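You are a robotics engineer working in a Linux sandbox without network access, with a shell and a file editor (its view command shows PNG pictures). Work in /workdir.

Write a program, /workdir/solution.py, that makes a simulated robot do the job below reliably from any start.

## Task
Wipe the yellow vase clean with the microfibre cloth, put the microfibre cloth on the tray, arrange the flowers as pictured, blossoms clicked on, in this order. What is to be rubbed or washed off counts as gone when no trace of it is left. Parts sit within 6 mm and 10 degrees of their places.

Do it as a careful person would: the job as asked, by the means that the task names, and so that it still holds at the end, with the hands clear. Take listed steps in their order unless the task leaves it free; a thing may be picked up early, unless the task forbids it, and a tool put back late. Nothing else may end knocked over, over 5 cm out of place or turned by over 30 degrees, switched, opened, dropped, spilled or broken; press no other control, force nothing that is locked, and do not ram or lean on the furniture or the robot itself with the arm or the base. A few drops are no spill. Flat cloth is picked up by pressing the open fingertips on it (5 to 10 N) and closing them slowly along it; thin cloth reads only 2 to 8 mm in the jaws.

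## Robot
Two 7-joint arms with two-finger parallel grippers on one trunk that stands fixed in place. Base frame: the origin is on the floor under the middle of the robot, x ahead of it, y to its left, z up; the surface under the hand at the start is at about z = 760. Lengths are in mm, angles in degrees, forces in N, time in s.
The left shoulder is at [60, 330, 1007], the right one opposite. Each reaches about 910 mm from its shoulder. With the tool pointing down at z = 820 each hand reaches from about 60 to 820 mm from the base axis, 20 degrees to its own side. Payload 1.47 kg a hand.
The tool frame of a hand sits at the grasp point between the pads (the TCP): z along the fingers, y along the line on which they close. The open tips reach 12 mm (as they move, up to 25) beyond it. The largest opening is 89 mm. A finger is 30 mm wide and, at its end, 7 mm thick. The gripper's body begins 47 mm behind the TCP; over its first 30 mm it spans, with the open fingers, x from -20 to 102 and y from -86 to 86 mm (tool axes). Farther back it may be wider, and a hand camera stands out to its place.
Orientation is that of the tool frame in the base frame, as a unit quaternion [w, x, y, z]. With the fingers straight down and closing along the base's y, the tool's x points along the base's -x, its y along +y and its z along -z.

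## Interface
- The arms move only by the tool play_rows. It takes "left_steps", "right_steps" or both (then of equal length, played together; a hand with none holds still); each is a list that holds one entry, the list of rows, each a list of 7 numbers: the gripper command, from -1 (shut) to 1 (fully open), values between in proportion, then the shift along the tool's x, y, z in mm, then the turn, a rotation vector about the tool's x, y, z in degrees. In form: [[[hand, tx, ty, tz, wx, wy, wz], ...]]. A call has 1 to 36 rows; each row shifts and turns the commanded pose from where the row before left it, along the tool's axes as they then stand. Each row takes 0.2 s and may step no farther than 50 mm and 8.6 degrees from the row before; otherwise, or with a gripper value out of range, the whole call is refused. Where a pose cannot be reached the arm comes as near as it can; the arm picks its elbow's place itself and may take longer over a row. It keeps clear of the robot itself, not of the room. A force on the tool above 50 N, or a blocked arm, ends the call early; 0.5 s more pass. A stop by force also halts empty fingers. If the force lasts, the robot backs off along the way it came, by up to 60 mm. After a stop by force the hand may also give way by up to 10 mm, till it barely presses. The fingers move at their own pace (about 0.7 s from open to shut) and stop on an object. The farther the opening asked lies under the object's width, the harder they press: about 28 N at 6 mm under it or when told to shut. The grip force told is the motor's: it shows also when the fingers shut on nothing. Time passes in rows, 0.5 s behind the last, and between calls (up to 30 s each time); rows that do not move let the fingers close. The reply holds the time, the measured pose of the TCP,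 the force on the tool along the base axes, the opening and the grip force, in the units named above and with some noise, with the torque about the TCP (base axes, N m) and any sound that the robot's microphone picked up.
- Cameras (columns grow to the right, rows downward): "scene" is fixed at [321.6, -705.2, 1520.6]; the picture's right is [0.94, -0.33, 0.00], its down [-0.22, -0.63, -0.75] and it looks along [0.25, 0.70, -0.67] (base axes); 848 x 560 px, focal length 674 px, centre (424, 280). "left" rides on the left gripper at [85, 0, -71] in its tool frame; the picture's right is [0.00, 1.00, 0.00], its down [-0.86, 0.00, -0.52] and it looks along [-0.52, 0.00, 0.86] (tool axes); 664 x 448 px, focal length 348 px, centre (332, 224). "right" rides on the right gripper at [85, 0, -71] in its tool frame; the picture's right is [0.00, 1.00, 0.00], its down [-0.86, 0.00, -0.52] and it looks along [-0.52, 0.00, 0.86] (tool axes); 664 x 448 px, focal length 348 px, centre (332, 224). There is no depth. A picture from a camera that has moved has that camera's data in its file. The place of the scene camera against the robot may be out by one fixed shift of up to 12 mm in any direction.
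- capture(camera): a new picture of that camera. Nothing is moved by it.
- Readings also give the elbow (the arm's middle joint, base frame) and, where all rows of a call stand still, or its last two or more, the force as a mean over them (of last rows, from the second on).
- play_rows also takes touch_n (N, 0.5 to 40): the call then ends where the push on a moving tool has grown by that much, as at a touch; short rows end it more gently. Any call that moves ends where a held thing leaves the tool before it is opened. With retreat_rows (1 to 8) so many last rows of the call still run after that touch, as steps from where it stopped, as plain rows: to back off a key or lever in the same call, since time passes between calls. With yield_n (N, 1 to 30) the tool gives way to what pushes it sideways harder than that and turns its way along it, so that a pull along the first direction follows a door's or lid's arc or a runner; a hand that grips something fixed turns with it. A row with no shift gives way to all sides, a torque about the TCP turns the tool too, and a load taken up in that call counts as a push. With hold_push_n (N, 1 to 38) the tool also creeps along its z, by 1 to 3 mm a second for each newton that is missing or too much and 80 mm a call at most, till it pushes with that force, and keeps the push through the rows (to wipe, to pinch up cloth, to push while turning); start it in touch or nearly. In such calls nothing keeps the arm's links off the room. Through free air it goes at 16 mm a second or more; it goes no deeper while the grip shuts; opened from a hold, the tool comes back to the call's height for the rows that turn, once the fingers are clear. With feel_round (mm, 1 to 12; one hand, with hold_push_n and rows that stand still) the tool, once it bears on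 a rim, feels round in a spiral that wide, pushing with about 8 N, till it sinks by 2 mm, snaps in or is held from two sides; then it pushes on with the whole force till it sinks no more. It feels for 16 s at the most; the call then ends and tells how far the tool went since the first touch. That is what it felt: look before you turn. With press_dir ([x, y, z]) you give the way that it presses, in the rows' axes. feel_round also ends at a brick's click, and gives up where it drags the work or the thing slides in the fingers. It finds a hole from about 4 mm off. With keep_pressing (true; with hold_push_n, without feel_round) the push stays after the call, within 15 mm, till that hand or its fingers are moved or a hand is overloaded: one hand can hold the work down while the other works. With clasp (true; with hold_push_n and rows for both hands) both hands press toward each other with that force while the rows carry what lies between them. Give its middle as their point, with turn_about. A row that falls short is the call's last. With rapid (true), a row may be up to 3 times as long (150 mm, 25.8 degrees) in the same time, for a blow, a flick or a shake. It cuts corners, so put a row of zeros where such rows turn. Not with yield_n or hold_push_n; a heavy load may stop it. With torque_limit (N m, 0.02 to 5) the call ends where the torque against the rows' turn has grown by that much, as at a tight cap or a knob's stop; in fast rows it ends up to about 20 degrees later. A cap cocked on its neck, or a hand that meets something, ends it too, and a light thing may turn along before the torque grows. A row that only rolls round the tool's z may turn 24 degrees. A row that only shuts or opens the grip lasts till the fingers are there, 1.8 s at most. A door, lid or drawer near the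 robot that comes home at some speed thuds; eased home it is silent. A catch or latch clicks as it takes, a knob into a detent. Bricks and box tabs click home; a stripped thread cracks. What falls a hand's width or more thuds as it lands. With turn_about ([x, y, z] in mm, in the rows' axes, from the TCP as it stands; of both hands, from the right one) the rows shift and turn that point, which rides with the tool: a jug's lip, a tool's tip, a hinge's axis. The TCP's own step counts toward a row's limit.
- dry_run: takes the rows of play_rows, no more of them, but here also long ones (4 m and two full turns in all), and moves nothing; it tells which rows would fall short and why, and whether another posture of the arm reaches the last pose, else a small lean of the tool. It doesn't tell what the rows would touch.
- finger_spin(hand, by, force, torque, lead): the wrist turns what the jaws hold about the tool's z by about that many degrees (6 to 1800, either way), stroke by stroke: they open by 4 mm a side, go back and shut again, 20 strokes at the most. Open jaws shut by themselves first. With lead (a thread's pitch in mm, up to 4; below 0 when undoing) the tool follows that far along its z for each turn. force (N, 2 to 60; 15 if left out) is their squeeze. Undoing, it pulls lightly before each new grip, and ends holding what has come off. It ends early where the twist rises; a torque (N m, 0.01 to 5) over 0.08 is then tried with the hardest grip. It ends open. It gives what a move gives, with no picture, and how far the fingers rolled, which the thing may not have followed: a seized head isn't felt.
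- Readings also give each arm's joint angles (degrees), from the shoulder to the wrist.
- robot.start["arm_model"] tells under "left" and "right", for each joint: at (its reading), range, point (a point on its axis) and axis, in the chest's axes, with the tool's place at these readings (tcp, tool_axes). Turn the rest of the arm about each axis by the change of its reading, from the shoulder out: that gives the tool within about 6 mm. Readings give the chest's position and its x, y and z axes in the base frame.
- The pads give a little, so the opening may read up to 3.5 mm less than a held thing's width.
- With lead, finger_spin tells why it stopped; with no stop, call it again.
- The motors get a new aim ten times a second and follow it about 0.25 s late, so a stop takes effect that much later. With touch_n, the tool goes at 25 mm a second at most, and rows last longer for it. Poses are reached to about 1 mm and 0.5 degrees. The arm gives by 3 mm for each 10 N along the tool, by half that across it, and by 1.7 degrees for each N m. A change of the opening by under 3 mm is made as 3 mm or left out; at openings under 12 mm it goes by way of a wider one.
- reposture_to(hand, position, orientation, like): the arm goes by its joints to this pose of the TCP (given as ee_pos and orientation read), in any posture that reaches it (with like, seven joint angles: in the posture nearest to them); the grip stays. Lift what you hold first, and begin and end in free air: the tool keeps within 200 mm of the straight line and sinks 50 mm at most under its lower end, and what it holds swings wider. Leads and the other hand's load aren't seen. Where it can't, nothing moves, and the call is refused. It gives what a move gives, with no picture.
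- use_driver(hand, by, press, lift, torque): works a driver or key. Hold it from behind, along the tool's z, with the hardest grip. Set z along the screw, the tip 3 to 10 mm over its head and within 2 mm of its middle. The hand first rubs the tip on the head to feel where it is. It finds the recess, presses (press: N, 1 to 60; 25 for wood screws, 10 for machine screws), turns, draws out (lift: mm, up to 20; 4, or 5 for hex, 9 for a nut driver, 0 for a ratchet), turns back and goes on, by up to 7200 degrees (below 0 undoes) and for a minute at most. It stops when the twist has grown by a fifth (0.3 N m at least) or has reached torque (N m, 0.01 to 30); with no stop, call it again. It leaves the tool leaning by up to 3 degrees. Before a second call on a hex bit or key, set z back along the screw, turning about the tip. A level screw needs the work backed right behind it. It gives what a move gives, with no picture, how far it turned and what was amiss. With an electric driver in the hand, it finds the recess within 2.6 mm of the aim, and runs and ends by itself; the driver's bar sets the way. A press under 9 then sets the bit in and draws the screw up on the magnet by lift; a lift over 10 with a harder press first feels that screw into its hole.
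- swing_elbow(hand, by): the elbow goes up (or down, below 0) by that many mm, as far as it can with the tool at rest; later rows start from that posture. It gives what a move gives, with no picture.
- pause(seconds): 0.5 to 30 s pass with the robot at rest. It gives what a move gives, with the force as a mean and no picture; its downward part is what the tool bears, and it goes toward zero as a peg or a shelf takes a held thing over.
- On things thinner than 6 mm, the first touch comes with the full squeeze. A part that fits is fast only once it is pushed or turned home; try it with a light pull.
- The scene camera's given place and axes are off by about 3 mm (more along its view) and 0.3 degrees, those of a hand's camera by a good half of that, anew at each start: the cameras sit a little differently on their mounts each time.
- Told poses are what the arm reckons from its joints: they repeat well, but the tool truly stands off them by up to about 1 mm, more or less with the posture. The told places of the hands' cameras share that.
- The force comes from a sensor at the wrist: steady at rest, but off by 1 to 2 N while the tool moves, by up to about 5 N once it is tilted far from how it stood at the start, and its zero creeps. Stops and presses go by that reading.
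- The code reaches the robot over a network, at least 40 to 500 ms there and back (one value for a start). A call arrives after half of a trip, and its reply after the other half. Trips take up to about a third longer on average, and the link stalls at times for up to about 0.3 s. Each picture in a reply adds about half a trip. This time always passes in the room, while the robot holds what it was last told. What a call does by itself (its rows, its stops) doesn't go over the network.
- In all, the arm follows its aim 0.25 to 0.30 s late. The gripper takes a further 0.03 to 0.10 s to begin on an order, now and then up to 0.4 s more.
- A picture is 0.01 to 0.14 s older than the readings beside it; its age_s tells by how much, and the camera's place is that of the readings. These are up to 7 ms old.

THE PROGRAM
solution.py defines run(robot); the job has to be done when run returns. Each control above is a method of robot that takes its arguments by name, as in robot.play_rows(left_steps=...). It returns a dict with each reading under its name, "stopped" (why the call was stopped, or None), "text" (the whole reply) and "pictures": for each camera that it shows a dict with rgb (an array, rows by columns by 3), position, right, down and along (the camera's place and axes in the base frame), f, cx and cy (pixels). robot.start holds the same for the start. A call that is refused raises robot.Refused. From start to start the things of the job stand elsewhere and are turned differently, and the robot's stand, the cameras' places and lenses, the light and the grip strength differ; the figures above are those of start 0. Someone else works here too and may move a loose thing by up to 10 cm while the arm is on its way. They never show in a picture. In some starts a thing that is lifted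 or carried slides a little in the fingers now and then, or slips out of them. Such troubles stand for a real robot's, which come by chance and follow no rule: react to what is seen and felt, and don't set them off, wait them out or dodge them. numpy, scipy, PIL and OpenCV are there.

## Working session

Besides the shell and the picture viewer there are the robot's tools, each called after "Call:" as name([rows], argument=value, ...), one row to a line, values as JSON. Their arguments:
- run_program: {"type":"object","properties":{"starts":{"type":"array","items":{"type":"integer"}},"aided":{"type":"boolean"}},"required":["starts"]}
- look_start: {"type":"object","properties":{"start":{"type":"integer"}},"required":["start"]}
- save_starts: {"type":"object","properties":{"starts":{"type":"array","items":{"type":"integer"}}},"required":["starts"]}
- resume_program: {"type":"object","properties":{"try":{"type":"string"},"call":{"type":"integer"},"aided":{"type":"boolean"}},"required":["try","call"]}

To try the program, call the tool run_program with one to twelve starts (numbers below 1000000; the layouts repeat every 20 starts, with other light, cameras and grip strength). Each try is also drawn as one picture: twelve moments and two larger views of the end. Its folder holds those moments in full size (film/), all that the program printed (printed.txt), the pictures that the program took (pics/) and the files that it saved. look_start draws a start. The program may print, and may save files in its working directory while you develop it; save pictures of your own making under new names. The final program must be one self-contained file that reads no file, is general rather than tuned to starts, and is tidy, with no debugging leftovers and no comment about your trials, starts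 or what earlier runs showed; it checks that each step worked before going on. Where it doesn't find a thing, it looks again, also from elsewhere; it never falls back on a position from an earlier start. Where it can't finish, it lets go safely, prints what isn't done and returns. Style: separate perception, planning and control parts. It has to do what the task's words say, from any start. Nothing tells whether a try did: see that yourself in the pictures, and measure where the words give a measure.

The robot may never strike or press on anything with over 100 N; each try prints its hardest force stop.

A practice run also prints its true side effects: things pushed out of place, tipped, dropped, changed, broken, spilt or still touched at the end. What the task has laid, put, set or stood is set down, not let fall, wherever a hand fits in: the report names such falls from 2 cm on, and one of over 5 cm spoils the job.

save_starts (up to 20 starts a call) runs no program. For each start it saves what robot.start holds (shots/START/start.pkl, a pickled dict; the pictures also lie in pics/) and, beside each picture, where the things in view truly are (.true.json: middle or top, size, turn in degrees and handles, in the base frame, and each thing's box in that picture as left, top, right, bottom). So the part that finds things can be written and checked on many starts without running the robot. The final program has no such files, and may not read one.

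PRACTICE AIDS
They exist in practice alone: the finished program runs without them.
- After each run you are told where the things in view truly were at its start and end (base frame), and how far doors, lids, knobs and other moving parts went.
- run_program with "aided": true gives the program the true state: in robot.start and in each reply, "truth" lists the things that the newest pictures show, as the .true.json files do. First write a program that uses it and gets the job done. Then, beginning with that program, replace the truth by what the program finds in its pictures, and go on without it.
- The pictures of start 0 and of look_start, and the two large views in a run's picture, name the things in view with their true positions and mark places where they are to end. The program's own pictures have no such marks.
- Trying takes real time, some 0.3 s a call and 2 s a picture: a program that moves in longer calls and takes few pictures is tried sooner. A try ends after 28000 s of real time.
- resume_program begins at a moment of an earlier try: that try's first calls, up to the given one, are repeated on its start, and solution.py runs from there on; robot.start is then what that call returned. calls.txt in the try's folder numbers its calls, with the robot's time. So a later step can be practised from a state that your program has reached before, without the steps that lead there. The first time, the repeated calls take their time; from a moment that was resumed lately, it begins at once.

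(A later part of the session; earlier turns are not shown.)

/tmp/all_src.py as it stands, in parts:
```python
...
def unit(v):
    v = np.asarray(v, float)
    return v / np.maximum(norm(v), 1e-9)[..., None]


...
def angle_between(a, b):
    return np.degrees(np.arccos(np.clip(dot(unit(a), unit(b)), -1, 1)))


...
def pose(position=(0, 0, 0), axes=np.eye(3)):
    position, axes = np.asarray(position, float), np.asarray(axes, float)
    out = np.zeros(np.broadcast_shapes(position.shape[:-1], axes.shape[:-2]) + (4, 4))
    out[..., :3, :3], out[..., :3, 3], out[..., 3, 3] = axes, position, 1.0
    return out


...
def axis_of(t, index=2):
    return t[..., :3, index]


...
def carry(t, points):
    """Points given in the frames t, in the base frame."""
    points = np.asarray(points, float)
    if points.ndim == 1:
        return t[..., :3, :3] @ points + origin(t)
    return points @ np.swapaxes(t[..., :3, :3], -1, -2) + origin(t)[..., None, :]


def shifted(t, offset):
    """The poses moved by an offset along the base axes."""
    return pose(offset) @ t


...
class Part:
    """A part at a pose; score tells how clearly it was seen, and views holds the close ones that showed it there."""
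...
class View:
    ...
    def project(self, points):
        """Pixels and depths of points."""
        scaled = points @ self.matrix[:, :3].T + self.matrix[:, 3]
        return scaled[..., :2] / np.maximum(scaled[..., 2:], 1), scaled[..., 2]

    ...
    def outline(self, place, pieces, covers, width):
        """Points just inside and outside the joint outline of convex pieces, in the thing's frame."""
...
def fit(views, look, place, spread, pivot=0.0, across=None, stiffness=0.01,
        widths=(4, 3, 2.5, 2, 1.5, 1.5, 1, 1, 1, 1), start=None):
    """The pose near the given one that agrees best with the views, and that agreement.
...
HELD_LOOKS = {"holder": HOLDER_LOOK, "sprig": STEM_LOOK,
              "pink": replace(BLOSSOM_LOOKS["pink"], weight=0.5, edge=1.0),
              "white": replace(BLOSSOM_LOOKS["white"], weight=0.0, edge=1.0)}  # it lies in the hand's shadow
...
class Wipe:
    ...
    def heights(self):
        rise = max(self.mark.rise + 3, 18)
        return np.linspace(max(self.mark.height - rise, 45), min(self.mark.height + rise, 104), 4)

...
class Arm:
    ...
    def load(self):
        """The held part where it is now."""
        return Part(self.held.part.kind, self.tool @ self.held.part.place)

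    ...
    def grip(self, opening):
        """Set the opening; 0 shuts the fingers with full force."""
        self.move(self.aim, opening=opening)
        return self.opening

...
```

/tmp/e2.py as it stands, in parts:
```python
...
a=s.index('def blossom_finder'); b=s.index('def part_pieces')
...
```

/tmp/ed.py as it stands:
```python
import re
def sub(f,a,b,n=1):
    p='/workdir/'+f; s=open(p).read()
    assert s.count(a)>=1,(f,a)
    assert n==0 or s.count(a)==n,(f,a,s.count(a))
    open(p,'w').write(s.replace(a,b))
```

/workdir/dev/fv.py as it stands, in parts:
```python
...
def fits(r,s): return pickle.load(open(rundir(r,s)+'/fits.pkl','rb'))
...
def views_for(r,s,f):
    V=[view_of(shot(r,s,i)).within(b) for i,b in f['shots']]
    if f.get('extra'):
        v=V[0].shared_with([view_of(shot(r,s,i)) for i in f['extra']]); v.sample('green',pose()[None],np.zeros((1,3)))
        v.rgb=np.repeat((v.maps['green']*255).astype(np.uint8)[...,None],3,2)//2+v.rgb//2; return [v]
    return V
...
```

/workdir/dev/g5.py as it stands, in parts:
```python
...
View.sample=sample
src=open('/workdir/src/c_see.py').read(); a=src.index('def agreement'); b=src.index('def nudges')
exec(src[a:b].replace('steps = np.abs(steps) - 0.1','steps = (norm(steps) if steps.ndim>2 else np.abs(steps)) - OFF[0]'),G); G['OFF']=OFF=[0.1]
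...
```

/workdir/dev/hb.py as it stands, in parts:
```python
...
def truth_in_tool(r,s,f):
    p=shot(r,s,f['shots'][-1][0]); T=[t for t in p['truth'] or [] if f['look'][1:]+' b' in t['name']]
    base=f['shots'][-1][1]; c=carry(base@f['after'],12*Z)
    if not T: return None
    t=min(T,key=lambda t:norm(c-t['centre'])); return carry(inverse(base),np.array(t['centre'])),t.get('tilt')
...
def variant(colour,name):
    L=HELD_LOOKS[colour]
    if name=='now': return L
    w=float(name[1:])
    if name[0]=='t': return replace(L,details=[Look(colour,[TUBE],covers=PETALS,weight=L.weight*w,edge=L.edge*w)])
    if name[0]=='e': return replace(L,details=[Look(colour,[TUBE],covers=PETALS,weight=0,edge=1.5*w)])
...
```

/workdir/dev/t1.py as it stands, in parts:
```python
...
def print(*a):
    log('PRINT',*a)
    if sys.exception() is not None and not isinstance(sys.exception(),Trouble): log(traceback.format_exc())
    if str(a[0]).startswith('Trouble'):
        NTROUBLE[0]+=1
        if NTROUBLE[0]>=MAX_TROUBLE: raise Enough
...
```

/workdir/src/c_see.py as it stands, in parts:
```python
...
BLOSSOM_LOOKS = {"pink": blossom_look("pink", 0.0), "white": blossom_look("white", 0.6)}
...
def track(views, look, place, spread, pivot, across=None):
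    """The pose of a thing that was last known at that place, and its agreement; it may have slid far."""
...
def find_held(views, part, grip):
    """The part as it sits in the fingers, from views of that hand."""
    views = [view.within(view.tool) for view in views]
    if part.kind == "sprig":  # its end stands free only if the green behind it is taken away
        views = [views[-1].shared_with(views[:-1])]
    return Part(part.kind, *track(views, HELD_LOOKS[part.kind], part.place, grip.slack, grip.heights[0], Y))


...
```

```bash
cd /workdir; grep -n "BY_" src/e_scene.py | head -40; sed -n '/^class Grip/,/^class Planner/p' src/e_scene.py | head -120
```

```text
152:BY_TUBE = Grip("tube", "mount", 36, (9, 17), (50,), (9,), (2.5, 1.5, 1.5, 1, 4, 5))
153:BY_PETALS = Grip("petals", "mount", 50, (22, 39), (PETAL_HEIGHT,), (11,), (2.5, 1.5, 1.0, 3, 5, 8))
154:BY_BUD = Grip("bud", "mount", 30, (7.5, 14), (107,), (5,), (1.8, 1, 1.2, 1.2, 5, 0))
155:BY_STEM = Grip("stem", "pass", 22, (2, 8), (26, 18, 33, 10), (8, 6, 4.5, 3, 1.5), (2.5, 1.5, 3, 1.5, 6, 0), 1.5, 1.5)
156:STEM_GRIPS = (BY_STEM, replace(BY_STEM, opening=14, cost=2.5),
157:              replace(BY_STEM, opening=16, depths=(0.3,), cost=3.5, graze=5.0))
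158:BY_LEAVES = Grip("leaves", "pass", 52, (3, 42), (70,), (12, 9, 6), (4, 4, 4, 10, 10, 0), 3.5)
159:BY_HEAD = Grip("head", "rest", 20, (4, 14), (114, 118), (8, 6, 4), (3, 2, 3, 3, 10, 0), 6.0)
160:BY_SIDES = Grip("sides", "rest", 50, (8, 39), (22, 16), (11, 8), (3, 3, 4, 8, 8, 10), 4.0)  # or by its tube
161:BY_FOOT = Grip("foot", "rest", 30, (8, 16), (-4,), (9,), (3, 2, 3, 4, 8, 10), 7.0)
162:BY_FOLD = Grip("fold", "rest", 60, (2.5, 35), (), (), ())
163:BY_TIPS = Grip("tips", "shove", 0, (), (), (), ())
164:BLOSSOM_GRIPS = (BY_PETALS, BY_SIDES, replace(BY_SIDES, opening=43, cost=5.5), BY_FOOT)
166:GRIPS = {"holder": (BY_TUBE,), "pink": BLOSSOM_GRIPS, "white": BLOSSOM_GRIPS,
167:         "sprig": (BY_BUD, *STEM_GRIPS, BY_LEAVES, BY_HEAD)}
222:    azimuths, leans = grid(np.arange(45, 360, 90) if grip is BY_TUBE else np.arange(0, 360, 18),
225:    if grip is BY_PETALS:  # three petals on the pads hold better than two
365:            extra = np.minimum(onward[side], np.inf if grip is BY_BUD else DETOUR_COST)
392:                yield replace(plan, cost=plan.cost + cost, grip=BY_TIPS, part=part, way=way)
434:        tools = shifted(turned(points, tipped(azimuths)) @ BY_SIDES.holds(180, LYING - 70), 8 * Z)
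435:        onward = np.min([self.rate(side, hand_balls(BY_SIDES.opening), self.scene.obstacles(),
468:        hand, obstacles = hand_balls(BY_BUD.opening), self.scene.obstacles()
469:        tools = sprig @ BY_BUD.holds(azimuths, leans)
512:        tools = backed(pose(tips) @ turn(Z, azimuths) @ turn(Y, leans) @ turn(X, 180), finger_reach(BY_FOLD.opening))
513:        hand, obstacles = hand_balls(BY_FOLD.opening), self.scene.fixed() + part_obstacles(self.scene.loose)
class Grip:
    """A way to hold a thing."""
    name: str
    use: str         # what the hand can do with the thing then: "mount", "pass", "rest" or only "shove" it
    opening: float   # with which the fingers come and go
    widths: tuple    # between which the shut fingers read if they hold it
    heights: tuple   # of the gripped spot on the thing's axis, the best first
    depths: tuple    # of the fingertips beyond that spot, the best first
    slack: tuple     # how far it may sit off in the fingers: across, between them, along its axis, and turns
    cost: float = 0.0
    graze: float = 0.0  # how much deeper the fingertips go, unless they meet the ground

    def reach(self):
        return finger_reach(np.mean(self.widths))

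    def holds(self, azimuths, leans):
        """Tool poses that come down on the thing's axis, leaning with the camera on the lower side."""
        tools = pose(self.heights[0] * Z) @ turn(Z, azimuths) @ turn(Y, leans) @ turn(X, 180)
        return backed(tools, self.reach() - self.depths[0] + np.abs(leans) / 12 * (self.name == "bud"))


BY_TUBE = Grip("tube", "mount", 36, (9, 17), (50,), (9,), (2.5, 1.5, 1.5, 1, 4, 5))
BY_PETALS = Grip("petals", "mount", 50, (22, 39), (PETAL_HEIGHT,), (11,), (2.5, 1.5, 1.0, 3, 5, 8))
BY_BUD = Grip("bud", "mount", 30, (7.5, 14), (107,), (5,), (1.8, 1, 1.2, 1.2, 5, 0))
BY_STEM = Grip("stem", "pass", 22, (2, 8), (26, 18, 33, 10), (8, 6, 4.5, 3, 1.5), (2.5, 1.5, 3, 1.5, 6, 0), 1.5, 1.5)
STEM_GRIPS = (BY_STEM, replace(BY_STEM, opening=14, cost=2.5),
              replace(BY_STEM, opening=16, depths=(0.3,), cost=3.5, graze=5.0))
BY_LEAVES = Grip("leaves", "pass", 52, (3, 42), (70,), (12, 9, 6), (4, 4, 4, 10, 10, 0), 3.5)
BY_HEAD = Grip("head", "rest", 20, (4, 14), (114, 118), (8, 6, 4), (3, 2, 3, 3, 10, 0), 6.0)
BY_SIDES = Grip("sides", "rest", 50, (8, 39), (22, 16), (11, 8), (3, 3, 4, 8, 8, 10), 4.0)  # or by its tube
BY_FOOT = Grip("foot", "rest", 30, (8, 16), (-4,), (9,), (3, 2, 3, 4, 8, 10), 7.0)
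BY_FOLD = Grip("fold", "rest", 60, (2.5, 35), (), (), ())
BY_TIPS = Grip("tips", "shove", 0, (), (), (), ())
BLOSSOM_GRIPS = (BY_PETALS, BY_SIDES, replace(BY_SIDES, opening=43, cost=5.5), BY_FOOT)
# The grips for each kind of part: first the one from its top, then ever less handy ones from any side.
GRIPS = {"holder": (BY_TUBE,), "pink": BLOSSOM_GRIPS, "white": BLOSSOM_GRIPS,
         "sprig": (BY_BUD, *STEM_GRIPS, BY_LEAVES, BY_HEAD)}
LEAN_COSTS = {"tube": {-20: 0.6, -10: 0.2, 0: 0.0, 10: 0.15, 20: 0.5},
              "petals": {0: 0.1, 10: 0.0, 20: 0.2, 30: 0.7, 40: 1.5},
              "bud": {0: 0.0, 10: 0.3, 20: 0.9},
              "foot": {120: 0.3, 130: 0.0, 140: 0.6, 215: 1.0}}
HOVER = 60.0        # the hand waits so far behind a grasp
RISES = {"holder": 70.0, "sprig": 75.0, "pink": 32.0, "white": 32.0}  # a held part waits so far over its seat
SHOVE = 40.0        # a part is pushed so far at a time
DETOUR_COST = 4.5   # of setting a part down and taking it anew
PARKS = {"left": (170, 580, 1150), "right": (170, -580, 1150)}


@dataclass
class Held:
    """A thing in a hand, with its pose in the tool frame, and how often it has missed its seat."""
    part: Part
    grip: Grip
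    misses: int = 0

    def hand(self):
        return np.vstack([hand_balls(np.mean(self.grip.widths)), self.part.balls()])

    def leaving(self):
        """Balls that fill the hand as it lets go and draws back."""
        hand = hand_balls(self.grip.opening)
        return np.vstack([hand, *(hand[2 * FINGER_BALLS:] - (0, 0, back, 0) for back in (HOVER / 2, HOVER))])

    def hand_up(self):
        """The turn about the part's axis that brings the hand to the part's x side."""
        return turn(Z, -azimuth_of((0.3, 0, -1) @ self.part.place[:3, :3]))


@dataclass
class Plan:
    """A tool pose, the joint angles from which the hand comes to it, and what that costs."""
    side: str
    tool: np.ndarray
    joints: np.ndarray
    cost: float
    grip: Grip = None
    part: Part = None
    way: np.ndarray = None  # along which the part is to be shoved


def fingers_gap(obstacles, hand, tools):
    fingers = hand[:2 * FINGER_BALLS]
    return obstacles.clearance(carry(tools, fingers[:, :3]), fingers[:, 3])


def cheapest(plans):
    return min((plan for plan in plans if plan), key=lambda plan: plan.cost, default=None)


def axial_grasps(part, grip):
    """Tool poses that take the part from one of its ends, with their leans and costs."""
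    azimuths, leans = grid(np.arange(45, 360, 90) if grip is BY_TUBE else np.arange(0, 360, 18),
                           list(LEAN_COSTS[grip.name]))
    costs = np.array([LEAN_COSTS[grip.name][lean] for lean in leans])
    if grip is BY_PETALS:  # three petals on the pads hold better than two
        costs += 0.8 * (azimuths % 36 == 0)
    return part.place @ grip.holds(azimuths, leans), leans, costs


def side_grasps(part, grip, risk):
    """Tool poses that take the part from above as it lies, the best for each direction, and their costs with risk."""
    axis, sprig = axis_of(part.place), part.kind == "sprig"
    azimuths, leans, spins = grid(np.arange(0, 360, 30), np.arange(0, 76, 15) if sprig else (0, 20, 40, 60),
                                  np.arange(0, 360, 180 if sprig else 30))
    fingers = -heading(azimuths, 90 - leans)
    ways = frame(np.zeros(3), fingers, axis if sprig else heading(azimuth_of(axis))) @ turn(Z, spins)
    costs = leans / 90 + (np.abs(fingers @ axis) / 2 if sprig else 0.5 * np.sin(np.radians(spins)) ** 2)
    kept = ((leans > 0) | (azimuths == 0)) & ((np.abs(fingers @ axis) < 0.52) | (not sprig))
    shifts = [(0, 0)] + [(7, 0), (-7, 0), (0, 2), (0, -2)] * (not sprig)
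    spot, depth, shift = np.array(grid(*(range(len(v)) for v in (grip.heights, grip.depths, shifts))), int)
    offsets = np.column_stack([np.array(shifts)[shift], np.array(grip.depths)[depth] - grip.reach()])
    tools = pose(carry(part.place, along(*grip.heights))[spot]) @ ways[kept, None] @ pose(offsets)
    extra = risk(tools) + 0.06 * spot ** 2 + 0.08 * depth ** 2 + 0.4 * (shift > 0)
    if not sprig:  # a blossom can only be stood up if no part of the hand is then under its foot
        hand = hand_balls(grip.opening)
        extra += 3 * ((carry(inverse(part.place) @ tools, hand[:, :3])[..., 2] - hand[:, 3]).min(-1) < 2.5)
    best = (np.arange(len(tools)), extra.argmin(1))
    return tools[best], costs[kept] + extra[best]
```

View /workdir/v/m.png

```text
read_image /workdir/v/m.png failed: ret.returncode=1, ret.stderr=b'convert: the picture is 1260x4200 pixels; each side may be at most 4096\n'
```

```bash
cd /workdir/dev; python fv.py 026 1047 41l,57l,86l 70 3 2>&1 | tail -20
```

```text
(no output)
```

View /workdir/v/m.png

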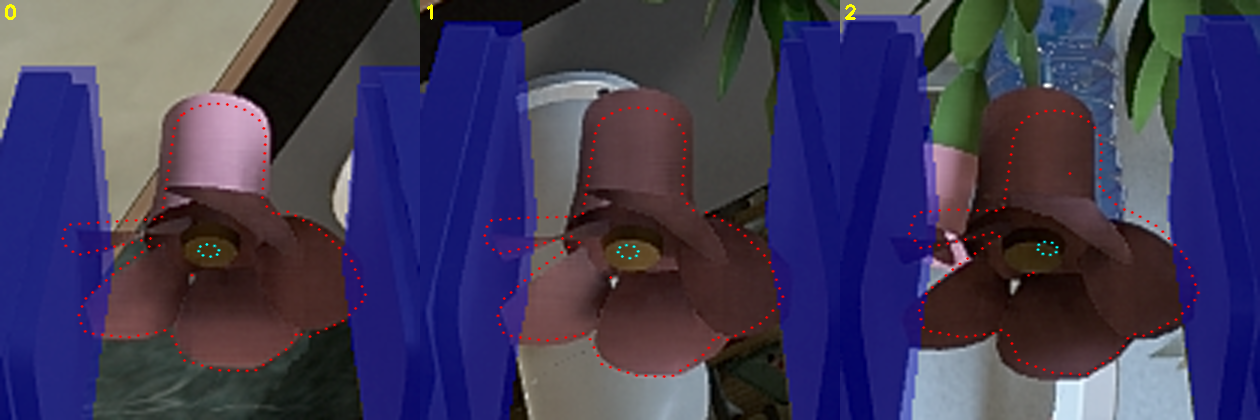

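```bash
cd /workdir/dev; cat > hb3.py <<'EOF'
from hb import *
names=['now','t1','e1','t2','e2']
for r,s,ids in (('026','1047',(41,49,57,81,84,86)),):
    F=fits(r,s)
    for i in ids:
        f=F[i]; t,_=truth_in_tool(r,s,f); V=views_for(r,s,f)
        for v in V: v.tool=pose()
        cam=V[-1].position; m=carry(f['after'],12*Z); u=unit(m-cam)
        print(i,'before err %.1f after err %.1f'%((carry(f['before'],12*Z)-t)@u,(m-t)@u),'truth in tool',t,f['args'])
        for n in names:
            L=variant('pink',n); row=[]
            for d in (-6,-3,0,3,6,9,12):
                st=shifted(f['after'],u*(d-(m-t)@u))
                p,sc=fit(V,L,st,(1.2,1.2,0.6,3,4,6),22,Y,0.005,(2,1.5,1.5,1,1,1))
                row.append('%5.1f:%.3f'%((carry(p,12*Z)-t)@u,sc))
            print('   %-4s'%n,*row)
EOF
time python hb3.py
```

```text
41 before err 1.5 after err 3.9 truth in tool [-0.7 -3.  19.1] ((2.5, 1.5, 1.0, 3, 5, 8), 22.0, array([0., 1., 0.]))
   now   -6.5:0.685  -3.7:0.692  -1.5:0.673   2.5:0.630   6.0:0.613   9.0:0.613  12.1:0.604
   t1    -6.9:0.679  -4.1:0.692  -0.9:0.589   1.7:0.622   4.1:0.575   7.1:0.554   9.6:0.536
   e1    -6.7:0.770  -4.4:0.775  -0.7:0.703   1.6:0.716   4.2:0.669   7.2:0.640  10.0:0.619
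   t2    -7.0:0.702  -4.1:0.689  -1.0:0.626   1.6:0.618   4.3:0.595   6.9:0.590   9.8:0.569
   e2    -7.0:0.799  -4.5:0.790  -0.8:0.724   1.6:0.744   4.6:0.693   7.1:0.702   9.9:0.695
49 before err 5.4 after err 6.6 truth in tool [-0.7 -2.4 16.8] ((2.5, 1.5, 1.0, 3, 5, 8), 22.0, array([0., 1., 0.]))
   now   -6.4:0.671  -3.5:0.677  -1.5:0.670   2.4:0.632   5.8:0.614   8.6:0.591  12.0:0.588
   t1    -6.8:0.667  -3.9:0.690  -1.5:0.653   1.5:0.603   4.3:0.557   7.0:0.529   9.6:0.505
   e1    -6.7:0.740  -4.2:0.762  -0.8:0.719   1.4:0.691   4.3:0.654   6.6:0.644   9.6:0.619
   t2    -6.8:0.702  -4.0:0.696  -1.5:0.666   1.4:0.589   4.4:0.582   6.9:0.585   9.6:0.564
   e2    -6.9:0.786  -4.5:0.797  -0.7:0.745   1.6:0.727   4.3:0.706   7.0:0.710   9.9:0.658
57 before err 9.0 after err 11.3 truth in tool [-1.6 -3.  12.4] ((2.5, 1.5, 1.0, 3, 5, 8), 22.0, array([0., 1., 0.]))
   now   -6.2:0.675  -3.9:0.707  -1.3:0.687   1.1:0.652   5.7:0.605   8.6:0.577  12.1:0.564
   t1    -6.9:0.698  -4.0:0.731  -1.8:0.694   0.8:0.613   4.0:0.494   6.9:0.482   9.5:0.463
   e1    -6.8:0.728  -4.0:0.771  -1.6:0.746   0.2:0.713   4.0:0.522   6.8:0.512   9.7:0.496
   t2    -6.9:0.744  -4.4:0.742  -1.8:0.700   0.8:0.632   4.1:0.525   7.1:0.521   9.4:0.506
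   e2    -6.9:0.779  -4.4:0.790  -2.3:0.765   0.5:0.705   4.0:0.582   6.8:0.552   9.7:0.538
81 before err 2.4 after err 9.2 truth in tool [-3.  -1.9 16.3] ((2.5, 1.5, 1.0, 3, 5, 8), 22.0, array([0., 1., 0.]))
   now   -6.0:0.672  -3.2:0.694  -0.8:0.690   2.1:0.642   6.2:0.595   9.5:0.592  12.6:0.595
   t1    -6.1:0.717  -3.9:0.743  -1.7:0.716   0.4:0.675   3.8:0.559   6.9:0.523   9.7:0.469
   e1    -6.2:0.787  -3.6:0.791  -1.3:0.778   0.6:0.739   4.0:0.583   7.2:0.551   9.9:0.505
   t2    -6.1:0.745  -3.9:0.755  -1.8:0.743   1.1:0.661   4.3:0.563   7.2:0.503  10.4:0.415
   e2    -6.2:0.824  -3.9:0.835  -1.6:0.805   0.8:0.726   3.7:0.654   7.4:0.573  10.1:0.549
84 before err 10.0 after err 10.4 truth in tool [-2.1 -2.9 16.1] ((2.5, 1.5, 1.0, 3, 5, 8), 22.0, array([0., 1., 0.]))
   now   -5.8:0.661  -3.2:0.692  -0.9:0.696   2.0:0.647   6.2:0.591   9.5:0.579  12.5:0.583
   t1    -5.9:0.715  -3.5:0.740  -1.5:0.736   1.0:0.688   4.2:0.559   7.3:0.537   9.6:0.502
   e1    -5.9:0.780  -3.6:0.787  -1.5:0.786   0.8:0.760   3.7:0.659   6.8:0.570   9.7:0.530
   t2    -6.4:0.748  -3.9:0.773  -1.7:0.747   1.0:0.708   3.8:0.606   7.1:0.551  10.4:0.496
   e2    -6.3:0.809  -3.9:0.832  -1.7:0.824   0.4:0.796   3.9:0.689   7.1:0.609   9.8:0.572
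86 before err 13.8 after err 16.4 truth in tool [-2.2 -3.  11.1] ((2.5, 1.5, 1.0, 3, 5, 8), 22.0, array([0., 1., 0.]))
   now   -7.2:0.613  -3.5:0.692  -1.0:0.703   1.4:0.665   5.5:0.593   8.9:0.584  11.9:0.592
   t1    -6.7:0.674  -3.5:0.732  -1.6:0.729   0.4:0.696   3.7:0.554   6.8:0.500  12.0:0.437
   e1    -6.6:0.731  -3.5:0.786  -1.4:0.782   0.6:0.750   3.0:0.654   6.8:0.552  10.4:0.428
   t2    -6.5:0.715  -3.6:0.742  -1.7:0.748   0.8:0.691   3.5:0.586   6.9:0.535   9.9:0.487
   e2    -6.6:0.793  -4.0:0.817  -1.7:0.829   0.7:0.791   3.3:0.701   6.7:0.599   9.9:0.548
real	0m23.690s
user	0m23.547s
sys	0m0.116s
```

```bash
cd /workdir/dev; cat > hb4.py <<'EOF'
from hb import *
part=int(sys.argv[1]); R=pickle.load(open(f'/tmp/hb{part}.pkl','rb')); out=[]; cache={}
for r,s,i,colour,t,before,base,cam,row in R:
    if (r,s) not in cache: cache={(r,s):fits(r,s)}
    f=cache[(r,s)][i]; V=views_for(r,s,f)
    for v in V: v.tool=pose()
    scans={}
    for n in ('now','e1'):
        p0,s0=row[n]; L=variant(colour,n); u=unit(carry(p0,12*Z)-cam)
        scans[n]=[(d,*fit(V,L,shifted(p0,d*u),(1.2,1.2,0.6,3,4,6),22,Y,0.005,(2,1.5,1.5,1,1,1))) for d in (-15,-10,-5,0,5,10)]
    out.append((r,s,i,colour,t,before,base,cam,row,scans))
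pickle.dump(out,open(f'/tmp/hc{part}.pkl','wb'))
EOF
export OMP_NUM_THREADS=1; (time python hb4.py 0) 2>&1 | tail -4 & (time python hb4.py 1) 2>&1 | tail -4; wait
cat > hb5.py <<'EOF'
from fv import *
np.set_printoptions(suppress=True,precision=1,linewidth=200)
R=pickle.load(open('/tmp/hc0.pkl','rb'))+pickle.load(open('/tmp/hc1.pkl','rb')); print(len(R))
for colour in('pink','white'):
  S=[r for r in R if r[3]==colour]; print(colour,len(S))
  for n in ('now','e1'):
   for thr in (9,0.04,0.02,0.0):
    E=[];ch=0
    for r,s,i,c,(t,tilt),before,base,cam,row,scans in S:
        p,sc=row[n]; d,q,sq=max(scans[n],key=lambda x:x[2])
        if sq>sc+thr: p,sc=q,sq; ch+=1
        m=carry(p,12*Z); u=unit(m-cam); e=m-t; E.append((e@u,e[1],e@np.cross(Y,u),angle_between(axis_of(base@p),Z)-tilt,sc))
    E=np.array(E); med=np.median(E,0); a=np.abs(E-med)
    worst=np.argsort(-a[:,0])[:5]
    print('  %-4s %.2f ch %3d med'%(n,thr,ch),med,'sd',E.std(0).round(2).tolist(),'p90',np.percentile(a,90,axis=0)[:4],[(S[j][1],S[j][2],round(float(E[j,0]),1)) for j in worst])
EOF
python hb5.py
```

```text
real	1m52.516s
user	1m48.793s
sys	0m0.476s

real	1m58.795s
user	1m54.859s
sys	0m0.616s
174
pink 141
  now  9.00 ch   0 med [-0.6  0.2  0.1  0.4  0.7] sd [3.11, 1.69, 1.53, 1.59, 0.07] p90 [4.3 2.6 2.5 2.2] [('1047', 86, 17.2), ('1047', 57, 11.4), ('1047', 84, 10.3), ('1047', 81, 9.4), ('1047', 49, 6.6)]
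  now  0.04 ch  12 med [-1.   0.1  0.2  0.3  0.7] sd [2.42, 1.68, 1.52, 1.31, 0.07] p90 [3.7 2.7 2.5 2.1] [('1008', 95, 11.8), ('1015', 60, -10.1), ('1005', 59, 4.4), ('1042', 71, -6.2), ('1047', 81, -6.1)]
  now  0.02 ch  15 med [-1.   0.1  0.2  0.3  0.7] sd [2.46, 1.67, 1.52, 1.29, 0.06] p90 [3.8 2.7 2.6 2.2] [('1008', 95, 11.8), ('1015', 60, -10.1), ('1005', 59, 4.4), ('1042', 71, -6.2), ('1047', 81, -6.1)]
  now  0.00 ch  91 med [-0.8  0.1  0.2  0.3  0.7] sd [3.27, 1.68, 1.52, 1.4, 0.06] p90 [4.9 2.7 2.6 1.9] [('1024', 46, -19.7), ('1008', 95, 11.8), ('1015', 60, -10.1), ('1030', 56, 7.6), ('1057', 69, -8.2)]
  e1   9.00 ch   0 med [-1.5  0.2  0.2  0.5  0.8] sd [2.9, 1.7, 1.52, 1.59, 0.06] p90 [4.3 2.8 2.6 2.3] [('1047', 86, 15.1), ('1047', 57, 9.9), ('1015', 52, -8.5), ('515', 61, -7.7), ('1047', 81, 4.5)]
  e1   0.04 ch  14 med [-1.7  0.   0.2  0.5  0.8] sd [2.63, 1.69, 1.5, 1.41, 0.04] p90 [4.5 2.7 2.6 2.3] [('1008', 95, 11.8), ('1015', 52, -8.5), ('1015', 60, -8.2), ('515', 61, -7.7), ('1005', 59, 4.2)]
  e1   0.02 ch  17 med [-1.7  0.   0.2  0.5  0.8] sd [2.7, 1.68, 1.5, 1.42, 0.03] p90 [4.8 2.7 2.6 2.3] [('1008', 95, 11.8), ('1015', 52, -8.5), ('1047', 91, -8.3), ('1015', 60, -8.2), ('515', 61, -7.7)]
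  e1   0.00 ch  86 med [-1.9  0.1  0.2  0.5  0.8] sd [2.95, 1.69, 1.51, 1.4, 0.03] p90 [5.1 2.7 2.6 2.1] [('1008', 95, 11.8), ('1040', 52, -10.4), ('1015', 52, -8.9), ('1047', 91, -8.3), ('1015', 60, -8.2)]
white 33
  now  9.00 ch   0 med [-1.2 -0.3  0.6  0.5  0.6] sd [2.62, 1.64, 1.35, 1.18, 0.08] p90 [4.6 2.7 2.2 1.2] [('517', 39, 6.2), ('1049', 48, 3.7), ('1057', 48, -6.0), ('517', 48, 3.5), ('1046', 38, 3.3)]
  now  0.04 ch   1 med [-1.4 -0.3  0.6  0.5  0.6] sd [2.49, 1.65, 1.34, 1.16, 0.08] p90 [4.4 2.7 2.2 1.2] [('517', 39, 6.2), ('517', 48, 3.5), ('1046', 38, 3.3), ('1057', 48, -6.0), ('1047', 35, -4.7)]
  now  0.02 ch   1 med [-1.4 -0.3  0.6  0.5  0.6] sd [2.49, 1.65, 1.34, 1.16, 0.08] p90 [4.4 2.7 2.2 1.2] [('517', 39, 6.2), ('517', 48, 3.5), ('1046', 38, 3.3), ('1057', 48, -6.0), ('1047', 35, -4.7)]
  now  0.00 ch  20 med [-2.2 -0.1  0.6  0.5  0.6] sd [2.5, 1.67, 1.32, 0.79, 0.08] p90 [4.5 2.5 2.1 1.2] [('517', 48, 3.5), ('1046', 38, 3.3), ('113', 39, 2.6), ('1057', 48, -6.8), ('1017', 40, 2.1)]
  e1   9.00 ch   0 med [-2.3 -0.2  0.6  0.6  0.7] sd [2.51, 1.67, 1.37, 1.16, 0.07] p90 [3.7 2.5 2.3 1.7] [('1057', 48, -8.3), ('517', 39, 3.1), ('1046', 38, 2.6), ('517', 48, 1.4), ('1012', 42, 1.4)]
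  e1   0.04 ch   2 med [-2.5 -0.2  0.6  0.7  0.7] sd [2.57, 1.67, 1.42, 1.19, 0.07] p90 [4.9 2.5 2.3 1.8] [('1057', 48, -8.3), ('517', 39, 3.1), ('1012', 42, -7.7), ('1046', 38, 2.6), ('517', 48, 1.4)]
  e1   0.02 ch   5 med [-2.5 -0.1  0.6  0.7  0.7] sd [3.12, 1.69, 1.46, 1.15, 0.07] p90 [5.2 2.5 2.3 1.8] [('1005', 43, -12.6), ('1059', 39, -8.7), ('1057', 48, -8.3), ('1012', 42, -7.7), ('1046', 38, 2.6)]
  e1   0.00 ch  27 med [-3.9 -0.1  0.5  0.8  0.7] sd [4.39, 1.69, 1.42, 1.45, 0.07] p90 [8.6 2.5 2.3 2.1] [('1040', 37, -13.9), ('1057', 48, -13.2), ('1008', 71, -12.7), ('1005', 43, -12.6), ('1043', 39, -12.0)]
```

```bash
cd /workdir/dev; cat > hb6.py <<'EOF'
from fv import *
R=pickle.load(open('/tmp/hc0.pkl','rb'))+pickle.load(open('/tmp/hc1.pkl','rb'))
for r,s,i,c,(t,tilt),before,base,cam,row,scans in R:
    p,sc=row['now']; d,q,sq=max(scans['now'],key=lambda x:x[2])
    if sq>sc+0.025:
        u=unit(carry(p,12*Z)-cam); e=lambda p:(carry(p,12*Z)-t)@u
        print(r,s,i,c,'%.1f (%.3f) -> %.1f (%.3f) d=%d'%(e(p),sc,e(q),sq,d),' '.join('%.0f:%.2f'%(e(q),sq) for d,q,sq in scans['now']))
EOF
python hb6.py; python fv.py 023 1008 95l 70 3 2>&1 | tail -1; ls -d ../runs/*_start1008 ../runs/*_start1015
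```

```text
023 1000 46 pink 3.9 (0.620) -> -1.7 (0.688) d=-5 -12:0.60 -6:0.64 -2:0.69 3:0.64 9:0.57 14:0.56
023 1015 60 pink -0.5 (0.572) -> -10.1 (0.618) d=-10 -16:0.56 -10:0.62 -6:0.61 -1:0.58 5:0.55 10:0.53
023 1017 84 pink 6.3 (0.676) -> 1.2 (0.732) d=-5 -9:0.58 -3:0.68 1:0.73 5:0.69 12:0.65 17:0.62
024 517 75 pink 1.5 (0.626) -> -3.7 (0.669) d=-5 -13:0.49 -9:0.60 -4:0.67 0:0.64 6:0.55 12:0.48
025 1008 95 pink 2.0 (0.552) -> 11.8 (0.669) d=10 -14:0.41 -9:0.47 -3:0.52 3:0.57 8:0.66 12:0.67
025 1012 57 pink -0.5 (0.548) -> 4.0 (0.575) d=5 -17:0.40 -12:0.44 -6:0.48 0:0.56 4:0.58 9:0.48
026 1047 41 pink 3.3 (0.628) -> -2.5 (0.680) d=-5 -12:0.61 -7:0.68 -2:0.68 3:0.63 8:0.61 14:0.59
026 1047 57 pink 11.4 (0.567) -> -4.3 (0.700) d=-15 -4:0.70 -0:0.68 6:0.60 11:0.58 16:0.54 22:0.50
026 1047 63 pink 0.9 (0.631) -> -4.5 (0.701) d=-5 -13:0.54 -9:0.65 -5:0.70 -0:0.63 6:0.57 12:0.59
026 1047 84 pink 10.3 (0.581) -> -1.1 (0.691) d=-10 -5:0.67 -1:0.69 4:0.60 10:0.58 15:0.58 21:0.55
026 1047 49 pink 6.6 (0.615) -> -4.2 (0.672) d=-10 -9:0.62 -4:0.67 0:0.63 6:0.62 12:0.59 17:0.56
026 1047 81 pink 9.4 (0.586) -> -6.1 (0.689) d=-15 -6:0.69 -2:0.69 3:0.62 9:0.59 14:0.58 20:0.55
026 1047 86 pink 17.2 (0.569) -> 0.2 (0.686) d=-15 0:0.69 7:0.60 12:0.59 17:0.57 22:0.54 27:0.50
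026 1049 48 white 3.7 (0.593) -> -1.7 (0.645) d=-5 -12:0.53 -6:0.59 -2:0.64 3:0.60 9:0.56 14:0.57
FileNotFoundError: [Errno 2] No such file or directory: '/workdir/runs/023_start1008/fits.pkl'
../runs/023_start1015
../runs/025_start1008
```

```bash
cd /workdir/dev; cat fv.py | head -70; cat > hb7.py <<'EOF'
from hb import *
R=pickle.load(open('/tmp/hc0.pkl','rb'))+pickle.load(open('/tmp/hc1.pkl','rb'))
tiles=[]
for r,s,i,c,(t,tilt),before,base,cam,row,scans in R:
    if (s,i) in (('1008',95),('1015',60),('1047',81)):
        f=fits(r,s)[i]; V=views_for(r,s,f); v=V[-1]
        p,sc=row['now']; d,q,sq=max(scans['now'],key=lambda x:x[2])
        rgb=np.clip(np.exp(v.layers[0])-8,0,255).astype(np.uint8)
        cpx=v.project(carry(p,12*Z))[0]; x0,y0=int(cpx[0]-70),int(cpx[1]-70)
        im=cv2.resize(np.ascontiguousarray(rgb[max(y0,0):y0+140,max(x0,0):x0+140]),None,fx=3,fy=3,interpolation=cv2.INTER_CUBIC)
        for pl,col in((p,(255,0,0)),(q,(0,255,0))):
            a,b=v.outline(pl,HELD_LOOKS[c].pieces,[],0.1)
            for px in v.project(carry(pl,a))[0]: cv2.circle(im,(int((px[0]-x0+.5)*3),int((px[1]-y0+.5)*3)),1,col,-1)
        tiles.append(im)
from PIL import Image
Image.fromarray(np.hstack(tiles)).save('/workdir/v/m.png')
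EOF
python hb7.py
```

```text
"""fv.py RUN START fitids [half] [zoom] : overlay fits"""
from pv import *
def rundir(r,s): return f'/workdir/runs/{r}_start{s}'
def shot(r,s,i): return pickle.load(open(f'{rundir(r,s)}/shot{i:03d}.pkl','rb'))
def fits(r,s): return pickle.load(open(rundir(r,s)+'/fits.pkl','rb'))
def look_of(n): return G[n] if n.endswith('_LOOK') else (PART_LOOKS if n[0]=='P' else HELD_LOOKS)[n[1:]]
def views_for(r,s,f):
    V=[view_of(shot(r,s,i)).within(b) for i,b in f['shots']]
    if f.get('extra'):
        v=V[0].shared_with([view_of(shot(r,s,i)) for i in f['extra']]); v.sample('green',pose()[None],np.zeros((1,3)))
        v.rgb=np.repeat((v.maps['green']*255).astype(np.uint8)[...,None],3,2)//2+v.rgb//2; return [v]
    return V
def mid_of(f,T): return carry(T,{'TOP_LOOK':100,'BUD_LOOK':108,'VASE_LOOK':80,'Rsprig':45,'STEM_LOOK':45,'Psprig':59,'Pholder':30}.get(f['look'],12)*Z)
if __name__=='__main__':
    r,s=sys.argv[1:3]; F=fits(r,s); h=int(sys.argv[4]) if len(sys.argv)>4 else 80; k=float(sys.argv[5]) if len(sys.argv)>5 else 3; ims=[]
    for spec in sys.argv[3].split(','):
        f=F[int(spec.rstrip('lr'))]; V=views_for(r,s,f)
        for v in (V[-1:] if 'l' in spec else V):
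            ims.append(draw(v,[] if 'r' in spec else [(look_of(f['look']),f['after'])],k,(mid_of(f,f['after']),h)))
    mont(ims,'/workdir/v/m.png',max(1,int(1500//(2*h*k))),1.0)
```

View /workdir/v/m.png

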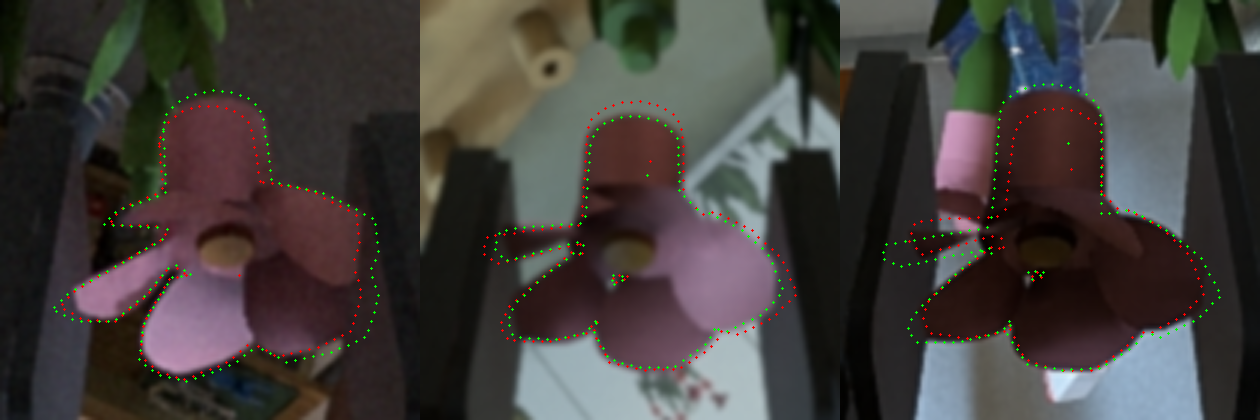

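```bash
cd /workdir; cp -r src src_bak10; python - <<'EOF'
exec(open('/tmp/ed.py').read())
sub('src/c_see.py','''    return Part(part.kind, *track(views, HELD_LOOKS[part.kind], part.place, grip.slack, grip.heights[0], Y))
''','''    look, pivot = HELD_LOOKS[part.kind], grip.heights[0]
    fits = {0: track(views, look, part.place, grip.slack, pivot, Y)}
    if part.kind in BLOSSOM_LOOKS:  # only its size in the picture tells its distance, so others are tried too
        sight = unit(carry(fits[0][0], 12 * Z) - views[-1].position)
        for shift in (-15, -10, -5, 5, 10):
            fits[shift] = fit(views, look, shifted(fits[0][0], shift * sight), (1.2, 1.2, 0.6, 3, 4, 6), pivot, Y,
                              0.005, (2, 1.5, 1.5, 1, 1, 1))
    return Part(part.kind, *fits[max(fits, key=lambda shift: fits[shift][1] - 0.018 * np.sqrt(abs(shift)))])
''')
EOF
cd dev; cat > hb5.py <<'EOF'
from fv import *
np.set_printoptions(suppress=True,precision=1,linewidth=200)
R=pickle.load(open('/tmp/hc0.pkl','rb'))+pickle.load(open('/tmp/hc1.pkl','rb')); print(len(R))
for colour in('pink','white'):
  S=[r for r in R if r[3]==colour]; print(colour,len(S))
  for k in (9,0.022,0.018,0.014,0.01):
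    E=[];ch=0
    for r,s,i,c,(t,tilt),before,base,cam,row,scans in S:
        opts=[(0,*row['now'])]+[x for x in scans['now'] if x[0]]
        d,p,sc=max(opts,key=lambda x:x[2]-k*abs(x[0])**.5); ch+=d!=0
        m=carry(p,12*Z); u=unit(m-cam); e=m-t; E.append((e@u,e[1],e@np.cross(Y,u),angle_between(axis_of(base@p),Z)-tilt,sc))
    E=np.array(E); med=np.median(E,0); a=np.abs(E-med)
    worst=np.argsort(-a[:,0])[:5]
    print('  %.3f ch %3d med'%(k,ch),med,'sd',E.std(0).round(2).tolist(),'p90',np.percentile(a,90,axis=0)[:4],[(S[j][1],S[j][2],round(float(E[j,0]),1)) for j in worst])
EOF
python hb5.py; cat t1.py | head -120
```

```text
174
pink 141
  9.000 ch   0 med [-0.6  0.2  0.1  0.4  0.7] sd [3.11, 1.69, 1.53, 1.59, 0.07] p90 [4.3 2.6 2.5 2.2] [('1047', 86, 17.2), ('1047', 57, 11.4), ('1047', 84, 10.3), ('1047', 81, 9.4), ('1047', 49, 6.6)]
  0.022 ch   9 med [-0.8  0.1  0.1  0.3  0.7] sd [2.2, 1.69, 1.52, 1.3, 0.07] p90 [3.8 2.7 2.5 2.2] [('1008', 95, 7.9), ('1047', 49, 6.6), ('1042', 71, -6.2), ('1005', 59, 4.4), ('1015', 52, -5.8)]
  0.018 ch  11 med [-0.9  0.1  0.2  0.3  0.7] sd [2.12, 1.68, 1.52, 1.29, 0.07] p90 [3.6 2.7 2.5 2.1] [('1008', 95, 7.9), ('1042', 71, -6.2), ('1005', 59, 4.4), ('1015', 52, -5.8), ('515', 61, -5.8)]
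  0.014 ch  12 med [-1.   0.1  0.2  0.3  0.7] sd [2.16, 1.68, 1.52, 1.29, 0.07] p90 [3.7 2.7 2.5 2.1] [('1008', 95, 7.9), ('1005', 59, 4.4), ('1042', 71, -6.2), ('1015', 60, -6.2), ('1015', 52, -5.8)]
  0.010 ch  14 med [-1.   0.1  0.2  0.3  0.7] sd [2.37, 1.68, 1.52, 1.28, 0.06] p90 [3.8 2.7 2.5 2.1] [('1008', 95, 11.8), ('1005', 59, 4.4), ('1042', 71, -6.2), ('1015', 60, -6.2), ('1057', 79, -5.9)]
white 33
  9.000 ch   0 med [-1.2 -0.3  0.6  0.5  0.6] sd [2.62, 1.64, 1.35, 1.18, 0.08] p90 [4.6 2.7 2.2 1.2] [('517', 39, 6.2), ('1049', 48, 3.7), ('1057', 48, -6.0), ('517', 48, 3.5), ('1046', 38, 3.3)]
  0.022 ch   1 med [-1.4 -0.3  0.6  0.5  0.6] sd [2.49, 1.65, 1.34, 1.16, 0.08] p90 [4.4 2.7 2.2 1.2] [('517', 39, 6.2), ('517', 48, 3.5), ('1046', 38, 3.3), ('1057', 48, -6.0), ('1047', 35, -4.7)]
  0.018 ch   1 med [-1.4 -0.3  0.6  0.5  0.6] sd [2.49, 1.65, 1.34, 1.16, 0.08] p90 [4.4 2.7 2.2 1.2] [('517', 39, 6.2), ('517', 48, 3.5), ('1046', 38, 3.3), ('1057', 48, -6.0), ('1047', 35, -4.7)]
  0.014 ch   1 med [-1.4 -0.3  0.6  0.5  0.6] sd [2.49, 1.65, 1.34, 1.16, 0.08] p90 [4.4 2.7 2.2 1.2] [('517', 39, 6.2), ('517', 48, 3.5), ('1046', 38, 3.3), ('1057', 48, -6.0), ('1047', 35, -4.7)]
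  0.010 ch   1 med [-1.4 -0.3  0.6  0.5  0.6] sd [2.49, 1.65, 1.34, 1.16, 0.08] p90 [4.4 2.7 2.2 1.2] [('517', 39, 6.2), ('517', 48, 3.5), ('1046', 38, 3.3), ('1057', 48, -6.0), ('1047', 35, -4.7)]
import os,sys,traceback
START=int(os.getcwd().split('start')[-1]); FITS=[]; SPY=[None]; NTROUBLE=[0]
np.set_printoptions(suppress=True,precision=1)
_vi,_vw=View.__init__,View.within
def _init(s,p,pieces): _vi(s,p,pieces); s.shot=NSHOT[0]-1; s.base=pose()
def _within(s,place): v=_vw(s,place); v.base=place; return v
_vs=View.shared_with
def _shared(s,views): v=_vs(s,views); v.extra=[w.shot for w in views]; return v
View.__init__,View.within,View.shared_with=_init,_within,_shared
def lookname(look):
    if look is STEM_LOOK: return 'STEM_LOOK'
    if look.colour in('pink','white') and look.reach==120: return 'P'+look.colour
    for n,d in (('P',PART_LOOKS),('H',HELD_LOOKS)):
        for k,v in d.items():
            if v is look: return n+k
    return next((k for k,v in globals().items() if v is look and k.endswith('_LOOK')),'?')
def vs_truth(kind,place):
    n={'white':'white b','vase':'yellow'}.get(kind,kind); T=things(SPY[0],n)
    c=carry(place,PART_MIDDLES.get(kind,72)*Z)
    if not T: return 'no truth'
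    t=min(T,key=lambda t:norm(c-t['centre'])); return 'err %s tilt %.0f/%s'%(c-t['centre'],angle_between(axis_of(place),Z),t.get('tilt'))
def record(who,views,look,place,out,a,k):
    n=lookname(look); kind={'TOP_LOOK':'sprig','BUD_LOOK':'sprig','STEM_LOOK':'sprig','VASE_LOOK':'vase'}.get(n,n[1:])
    FITS.append(dict(who=who,look=n,shots=[(v.shot,v.base) for v in views],extra=getattr(views[0],'extra',[]),before=place,after=out[0],score=out[1],args=a,kw=k)); pickle.dump(FITS,open('fits.pkl','wb'))
    top={'sprig':111,'holder':50}.get(kind,22)
    log('  fit%d'%(len(FITS)-1),who,n,'%d@%d'%(len(views)+len(FITS[-1]['extra']),views[-1].shot),'%.2f'%out[1],'d',origin(out[0])-origin(place),carry(out[0],top*Z)-carry(place,top*Z),vs_truth(kind,views[-1].base@out[0]))
_fit,_track=fit,track
def fit(views,look,place,*a,**k):
    out=_fit(views,look,place,*a,**k); who=sys._getframe(1).f_code.co_name
    if who=='refit_part': who=sys._getframe(2).f_code.co_name
    if who in('near','seat','hold_vase','follow') and views: record(who,views,look,place,out,a,k)
    return out
def track(views,look,place,*a,**k):
    out=_track(views,look,place,*a,**k); record(sys._getframe(1).f_code.co_name,views,look,place,out,a,k); return out
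def spy_on(cls,name,before=None,after=None):
    f=cls.__dict__[name]; static=isinstance(f,staticmethod); f=f.__func__ if static else f
    def g(*a,**k):
        if before: log(name.upper(),*before(*a,**k))
        r=f(*a,**k)
        if after: log(' ',name,'->',*after(r,*a,**k))
        return r
    setattr(cls,name,staticmethod(g) if static else g)
def show(p): return '%s %.2f %s %s'%(p.kind,p.score,p.middle().round(),vs_truth(p.kind,p.place))
def show_plan(p): return (p.side[0],p.grip.name+str(p.grip.opening) if p.grip else '','c%.1f'%p.cost,origin(p.tool).round().astype(int).tolist(),'t%.0f'%angle_between(axis_of(p.tool),-Z),'a%.0f'%angle_between(axis_of(p.tool),-axis_of(p.part.place)) if p.part else '') if p else ('none',)
spy_on(Cell,'survey',lambda s:(),lambda r,s:['%s %.2f'%(p.kind[:2],p.score) for p in s.scene.loose])
def _rel(r,s,views,part):
    FITS.append(dict(who='relocate',look='P'+part.kind,shots=[(v.shot,v.base) for v in views],before=part.place,after=part.place,score=part.score)); pickle.dump(FITS,open('fits.pkl','wb'))
    return 'fit%d'%(len(FITS)-1),show(part)
spy_on(Cell,'relocate',None,_rel)
spy_on(Planner,'pick',None,lambda r,*a:show_plan(r))
spy_on(Florist,'pick',lambda s,*a:a); spy_on(Florist,'hand_over',lambda s,g,a,b:show_plan(a)); spy_on(Florist,'seek',lambda s,t:(t,)); spy_on(Planner,'flank',None,lambda r,*a,**k:show_plan(r)); spy_on(Florist,'set_down',lambda s,a:(a.side,))
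for n in('seat','plant','click'): spy_on(Florist,n,lambda s,arm,plan,tube:(tube,)+show_plan(plan))
spy_on(Arm,'seize',None,lambda r,s,p,g:(s.side,g.name,s.opening))
spy_on(Arm,'touch',None,lambda r,s,goal,force,**k:(r,norm(origin(goal)-origin(s.tool)),s.heard))
spy_on(Arm,'press',None,lambda r,s,force,*a,**k:(force,origin(s.tool),s.heard))
spy_on(Florist,'nudge',lambda s,t:(t,)); spy_on(Job,'check',lambda s:())
for n in('inspect','find_trace'): spy_on(Wiper,n,lambda s:(),lambda r,s:(r,))
spy_on(Wiper,'turn_vase',lambda s,t:(t,),lambda r,s,t:(s.turned,))
for n in('rub','pinch_cloth','lay_cloth','check_cloth'): spy_on(Wiper,n,lambda s,*a:())
spy_on(Florist,'shove',lambda a,p,w:(a.side,p.kind,w)); spy_on(Florist,'feel_in',None,lambda r,*a:(r,))
if 500<=START<600:
    _fetch=Planner.fetch; SHOVED=collections.Counter(); _sh=Florist.shove
    def fetch(s,parts,tube):
        if parts[0].kind!='holder' and SHOVED[parts[0].kind]<{'white':1}.get(parts[0].kind,2):
            for p in parts:
                r=cheapest(s._shoves(p,tube)) if p.score>CLEAR else None
                if r: log('  shoveplan',*show_plan(r),r.way); return r
        return _fetch(s,parts,tube)
    def shv(a,p,w): SHOVED[p.kind]+=1; return _sh(a,p,w)
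    Planner.fetch=fetch; Florist.shove=staticmethod(shv)
class Enough(BaseException): pass
def print(*a):
    log('PRINT',*a)
    if sys.exception() is not None and not isinstance(sys.exception(),Trouble): log(traceback.format_exc())
    if str(a[0]).startswith('Trouble'):
        NTROUBLE[0]+=1
        if NTROUBLE[0]>=MAX_TROUBLE: raise Enough
_run=run
def run(robot):
    SPY[0]=robot=Spy(robot)
    try:
        if NO_WIPE(START):
            def skip(s): s.cloth_away=s.clean=True
            Wiper.advance=Wiper.check_cloth=skip
        if NO_FLOWERS(START): Scene.steps_left_=Scene.steps_left; Florist.advance=lambda *a:(_ for _ in ()).throw(Enough())
        _run(robot)
    except Enough: log('ENOUGH')
    except Exception: log(traceback.format_exc())
    log('END')
```

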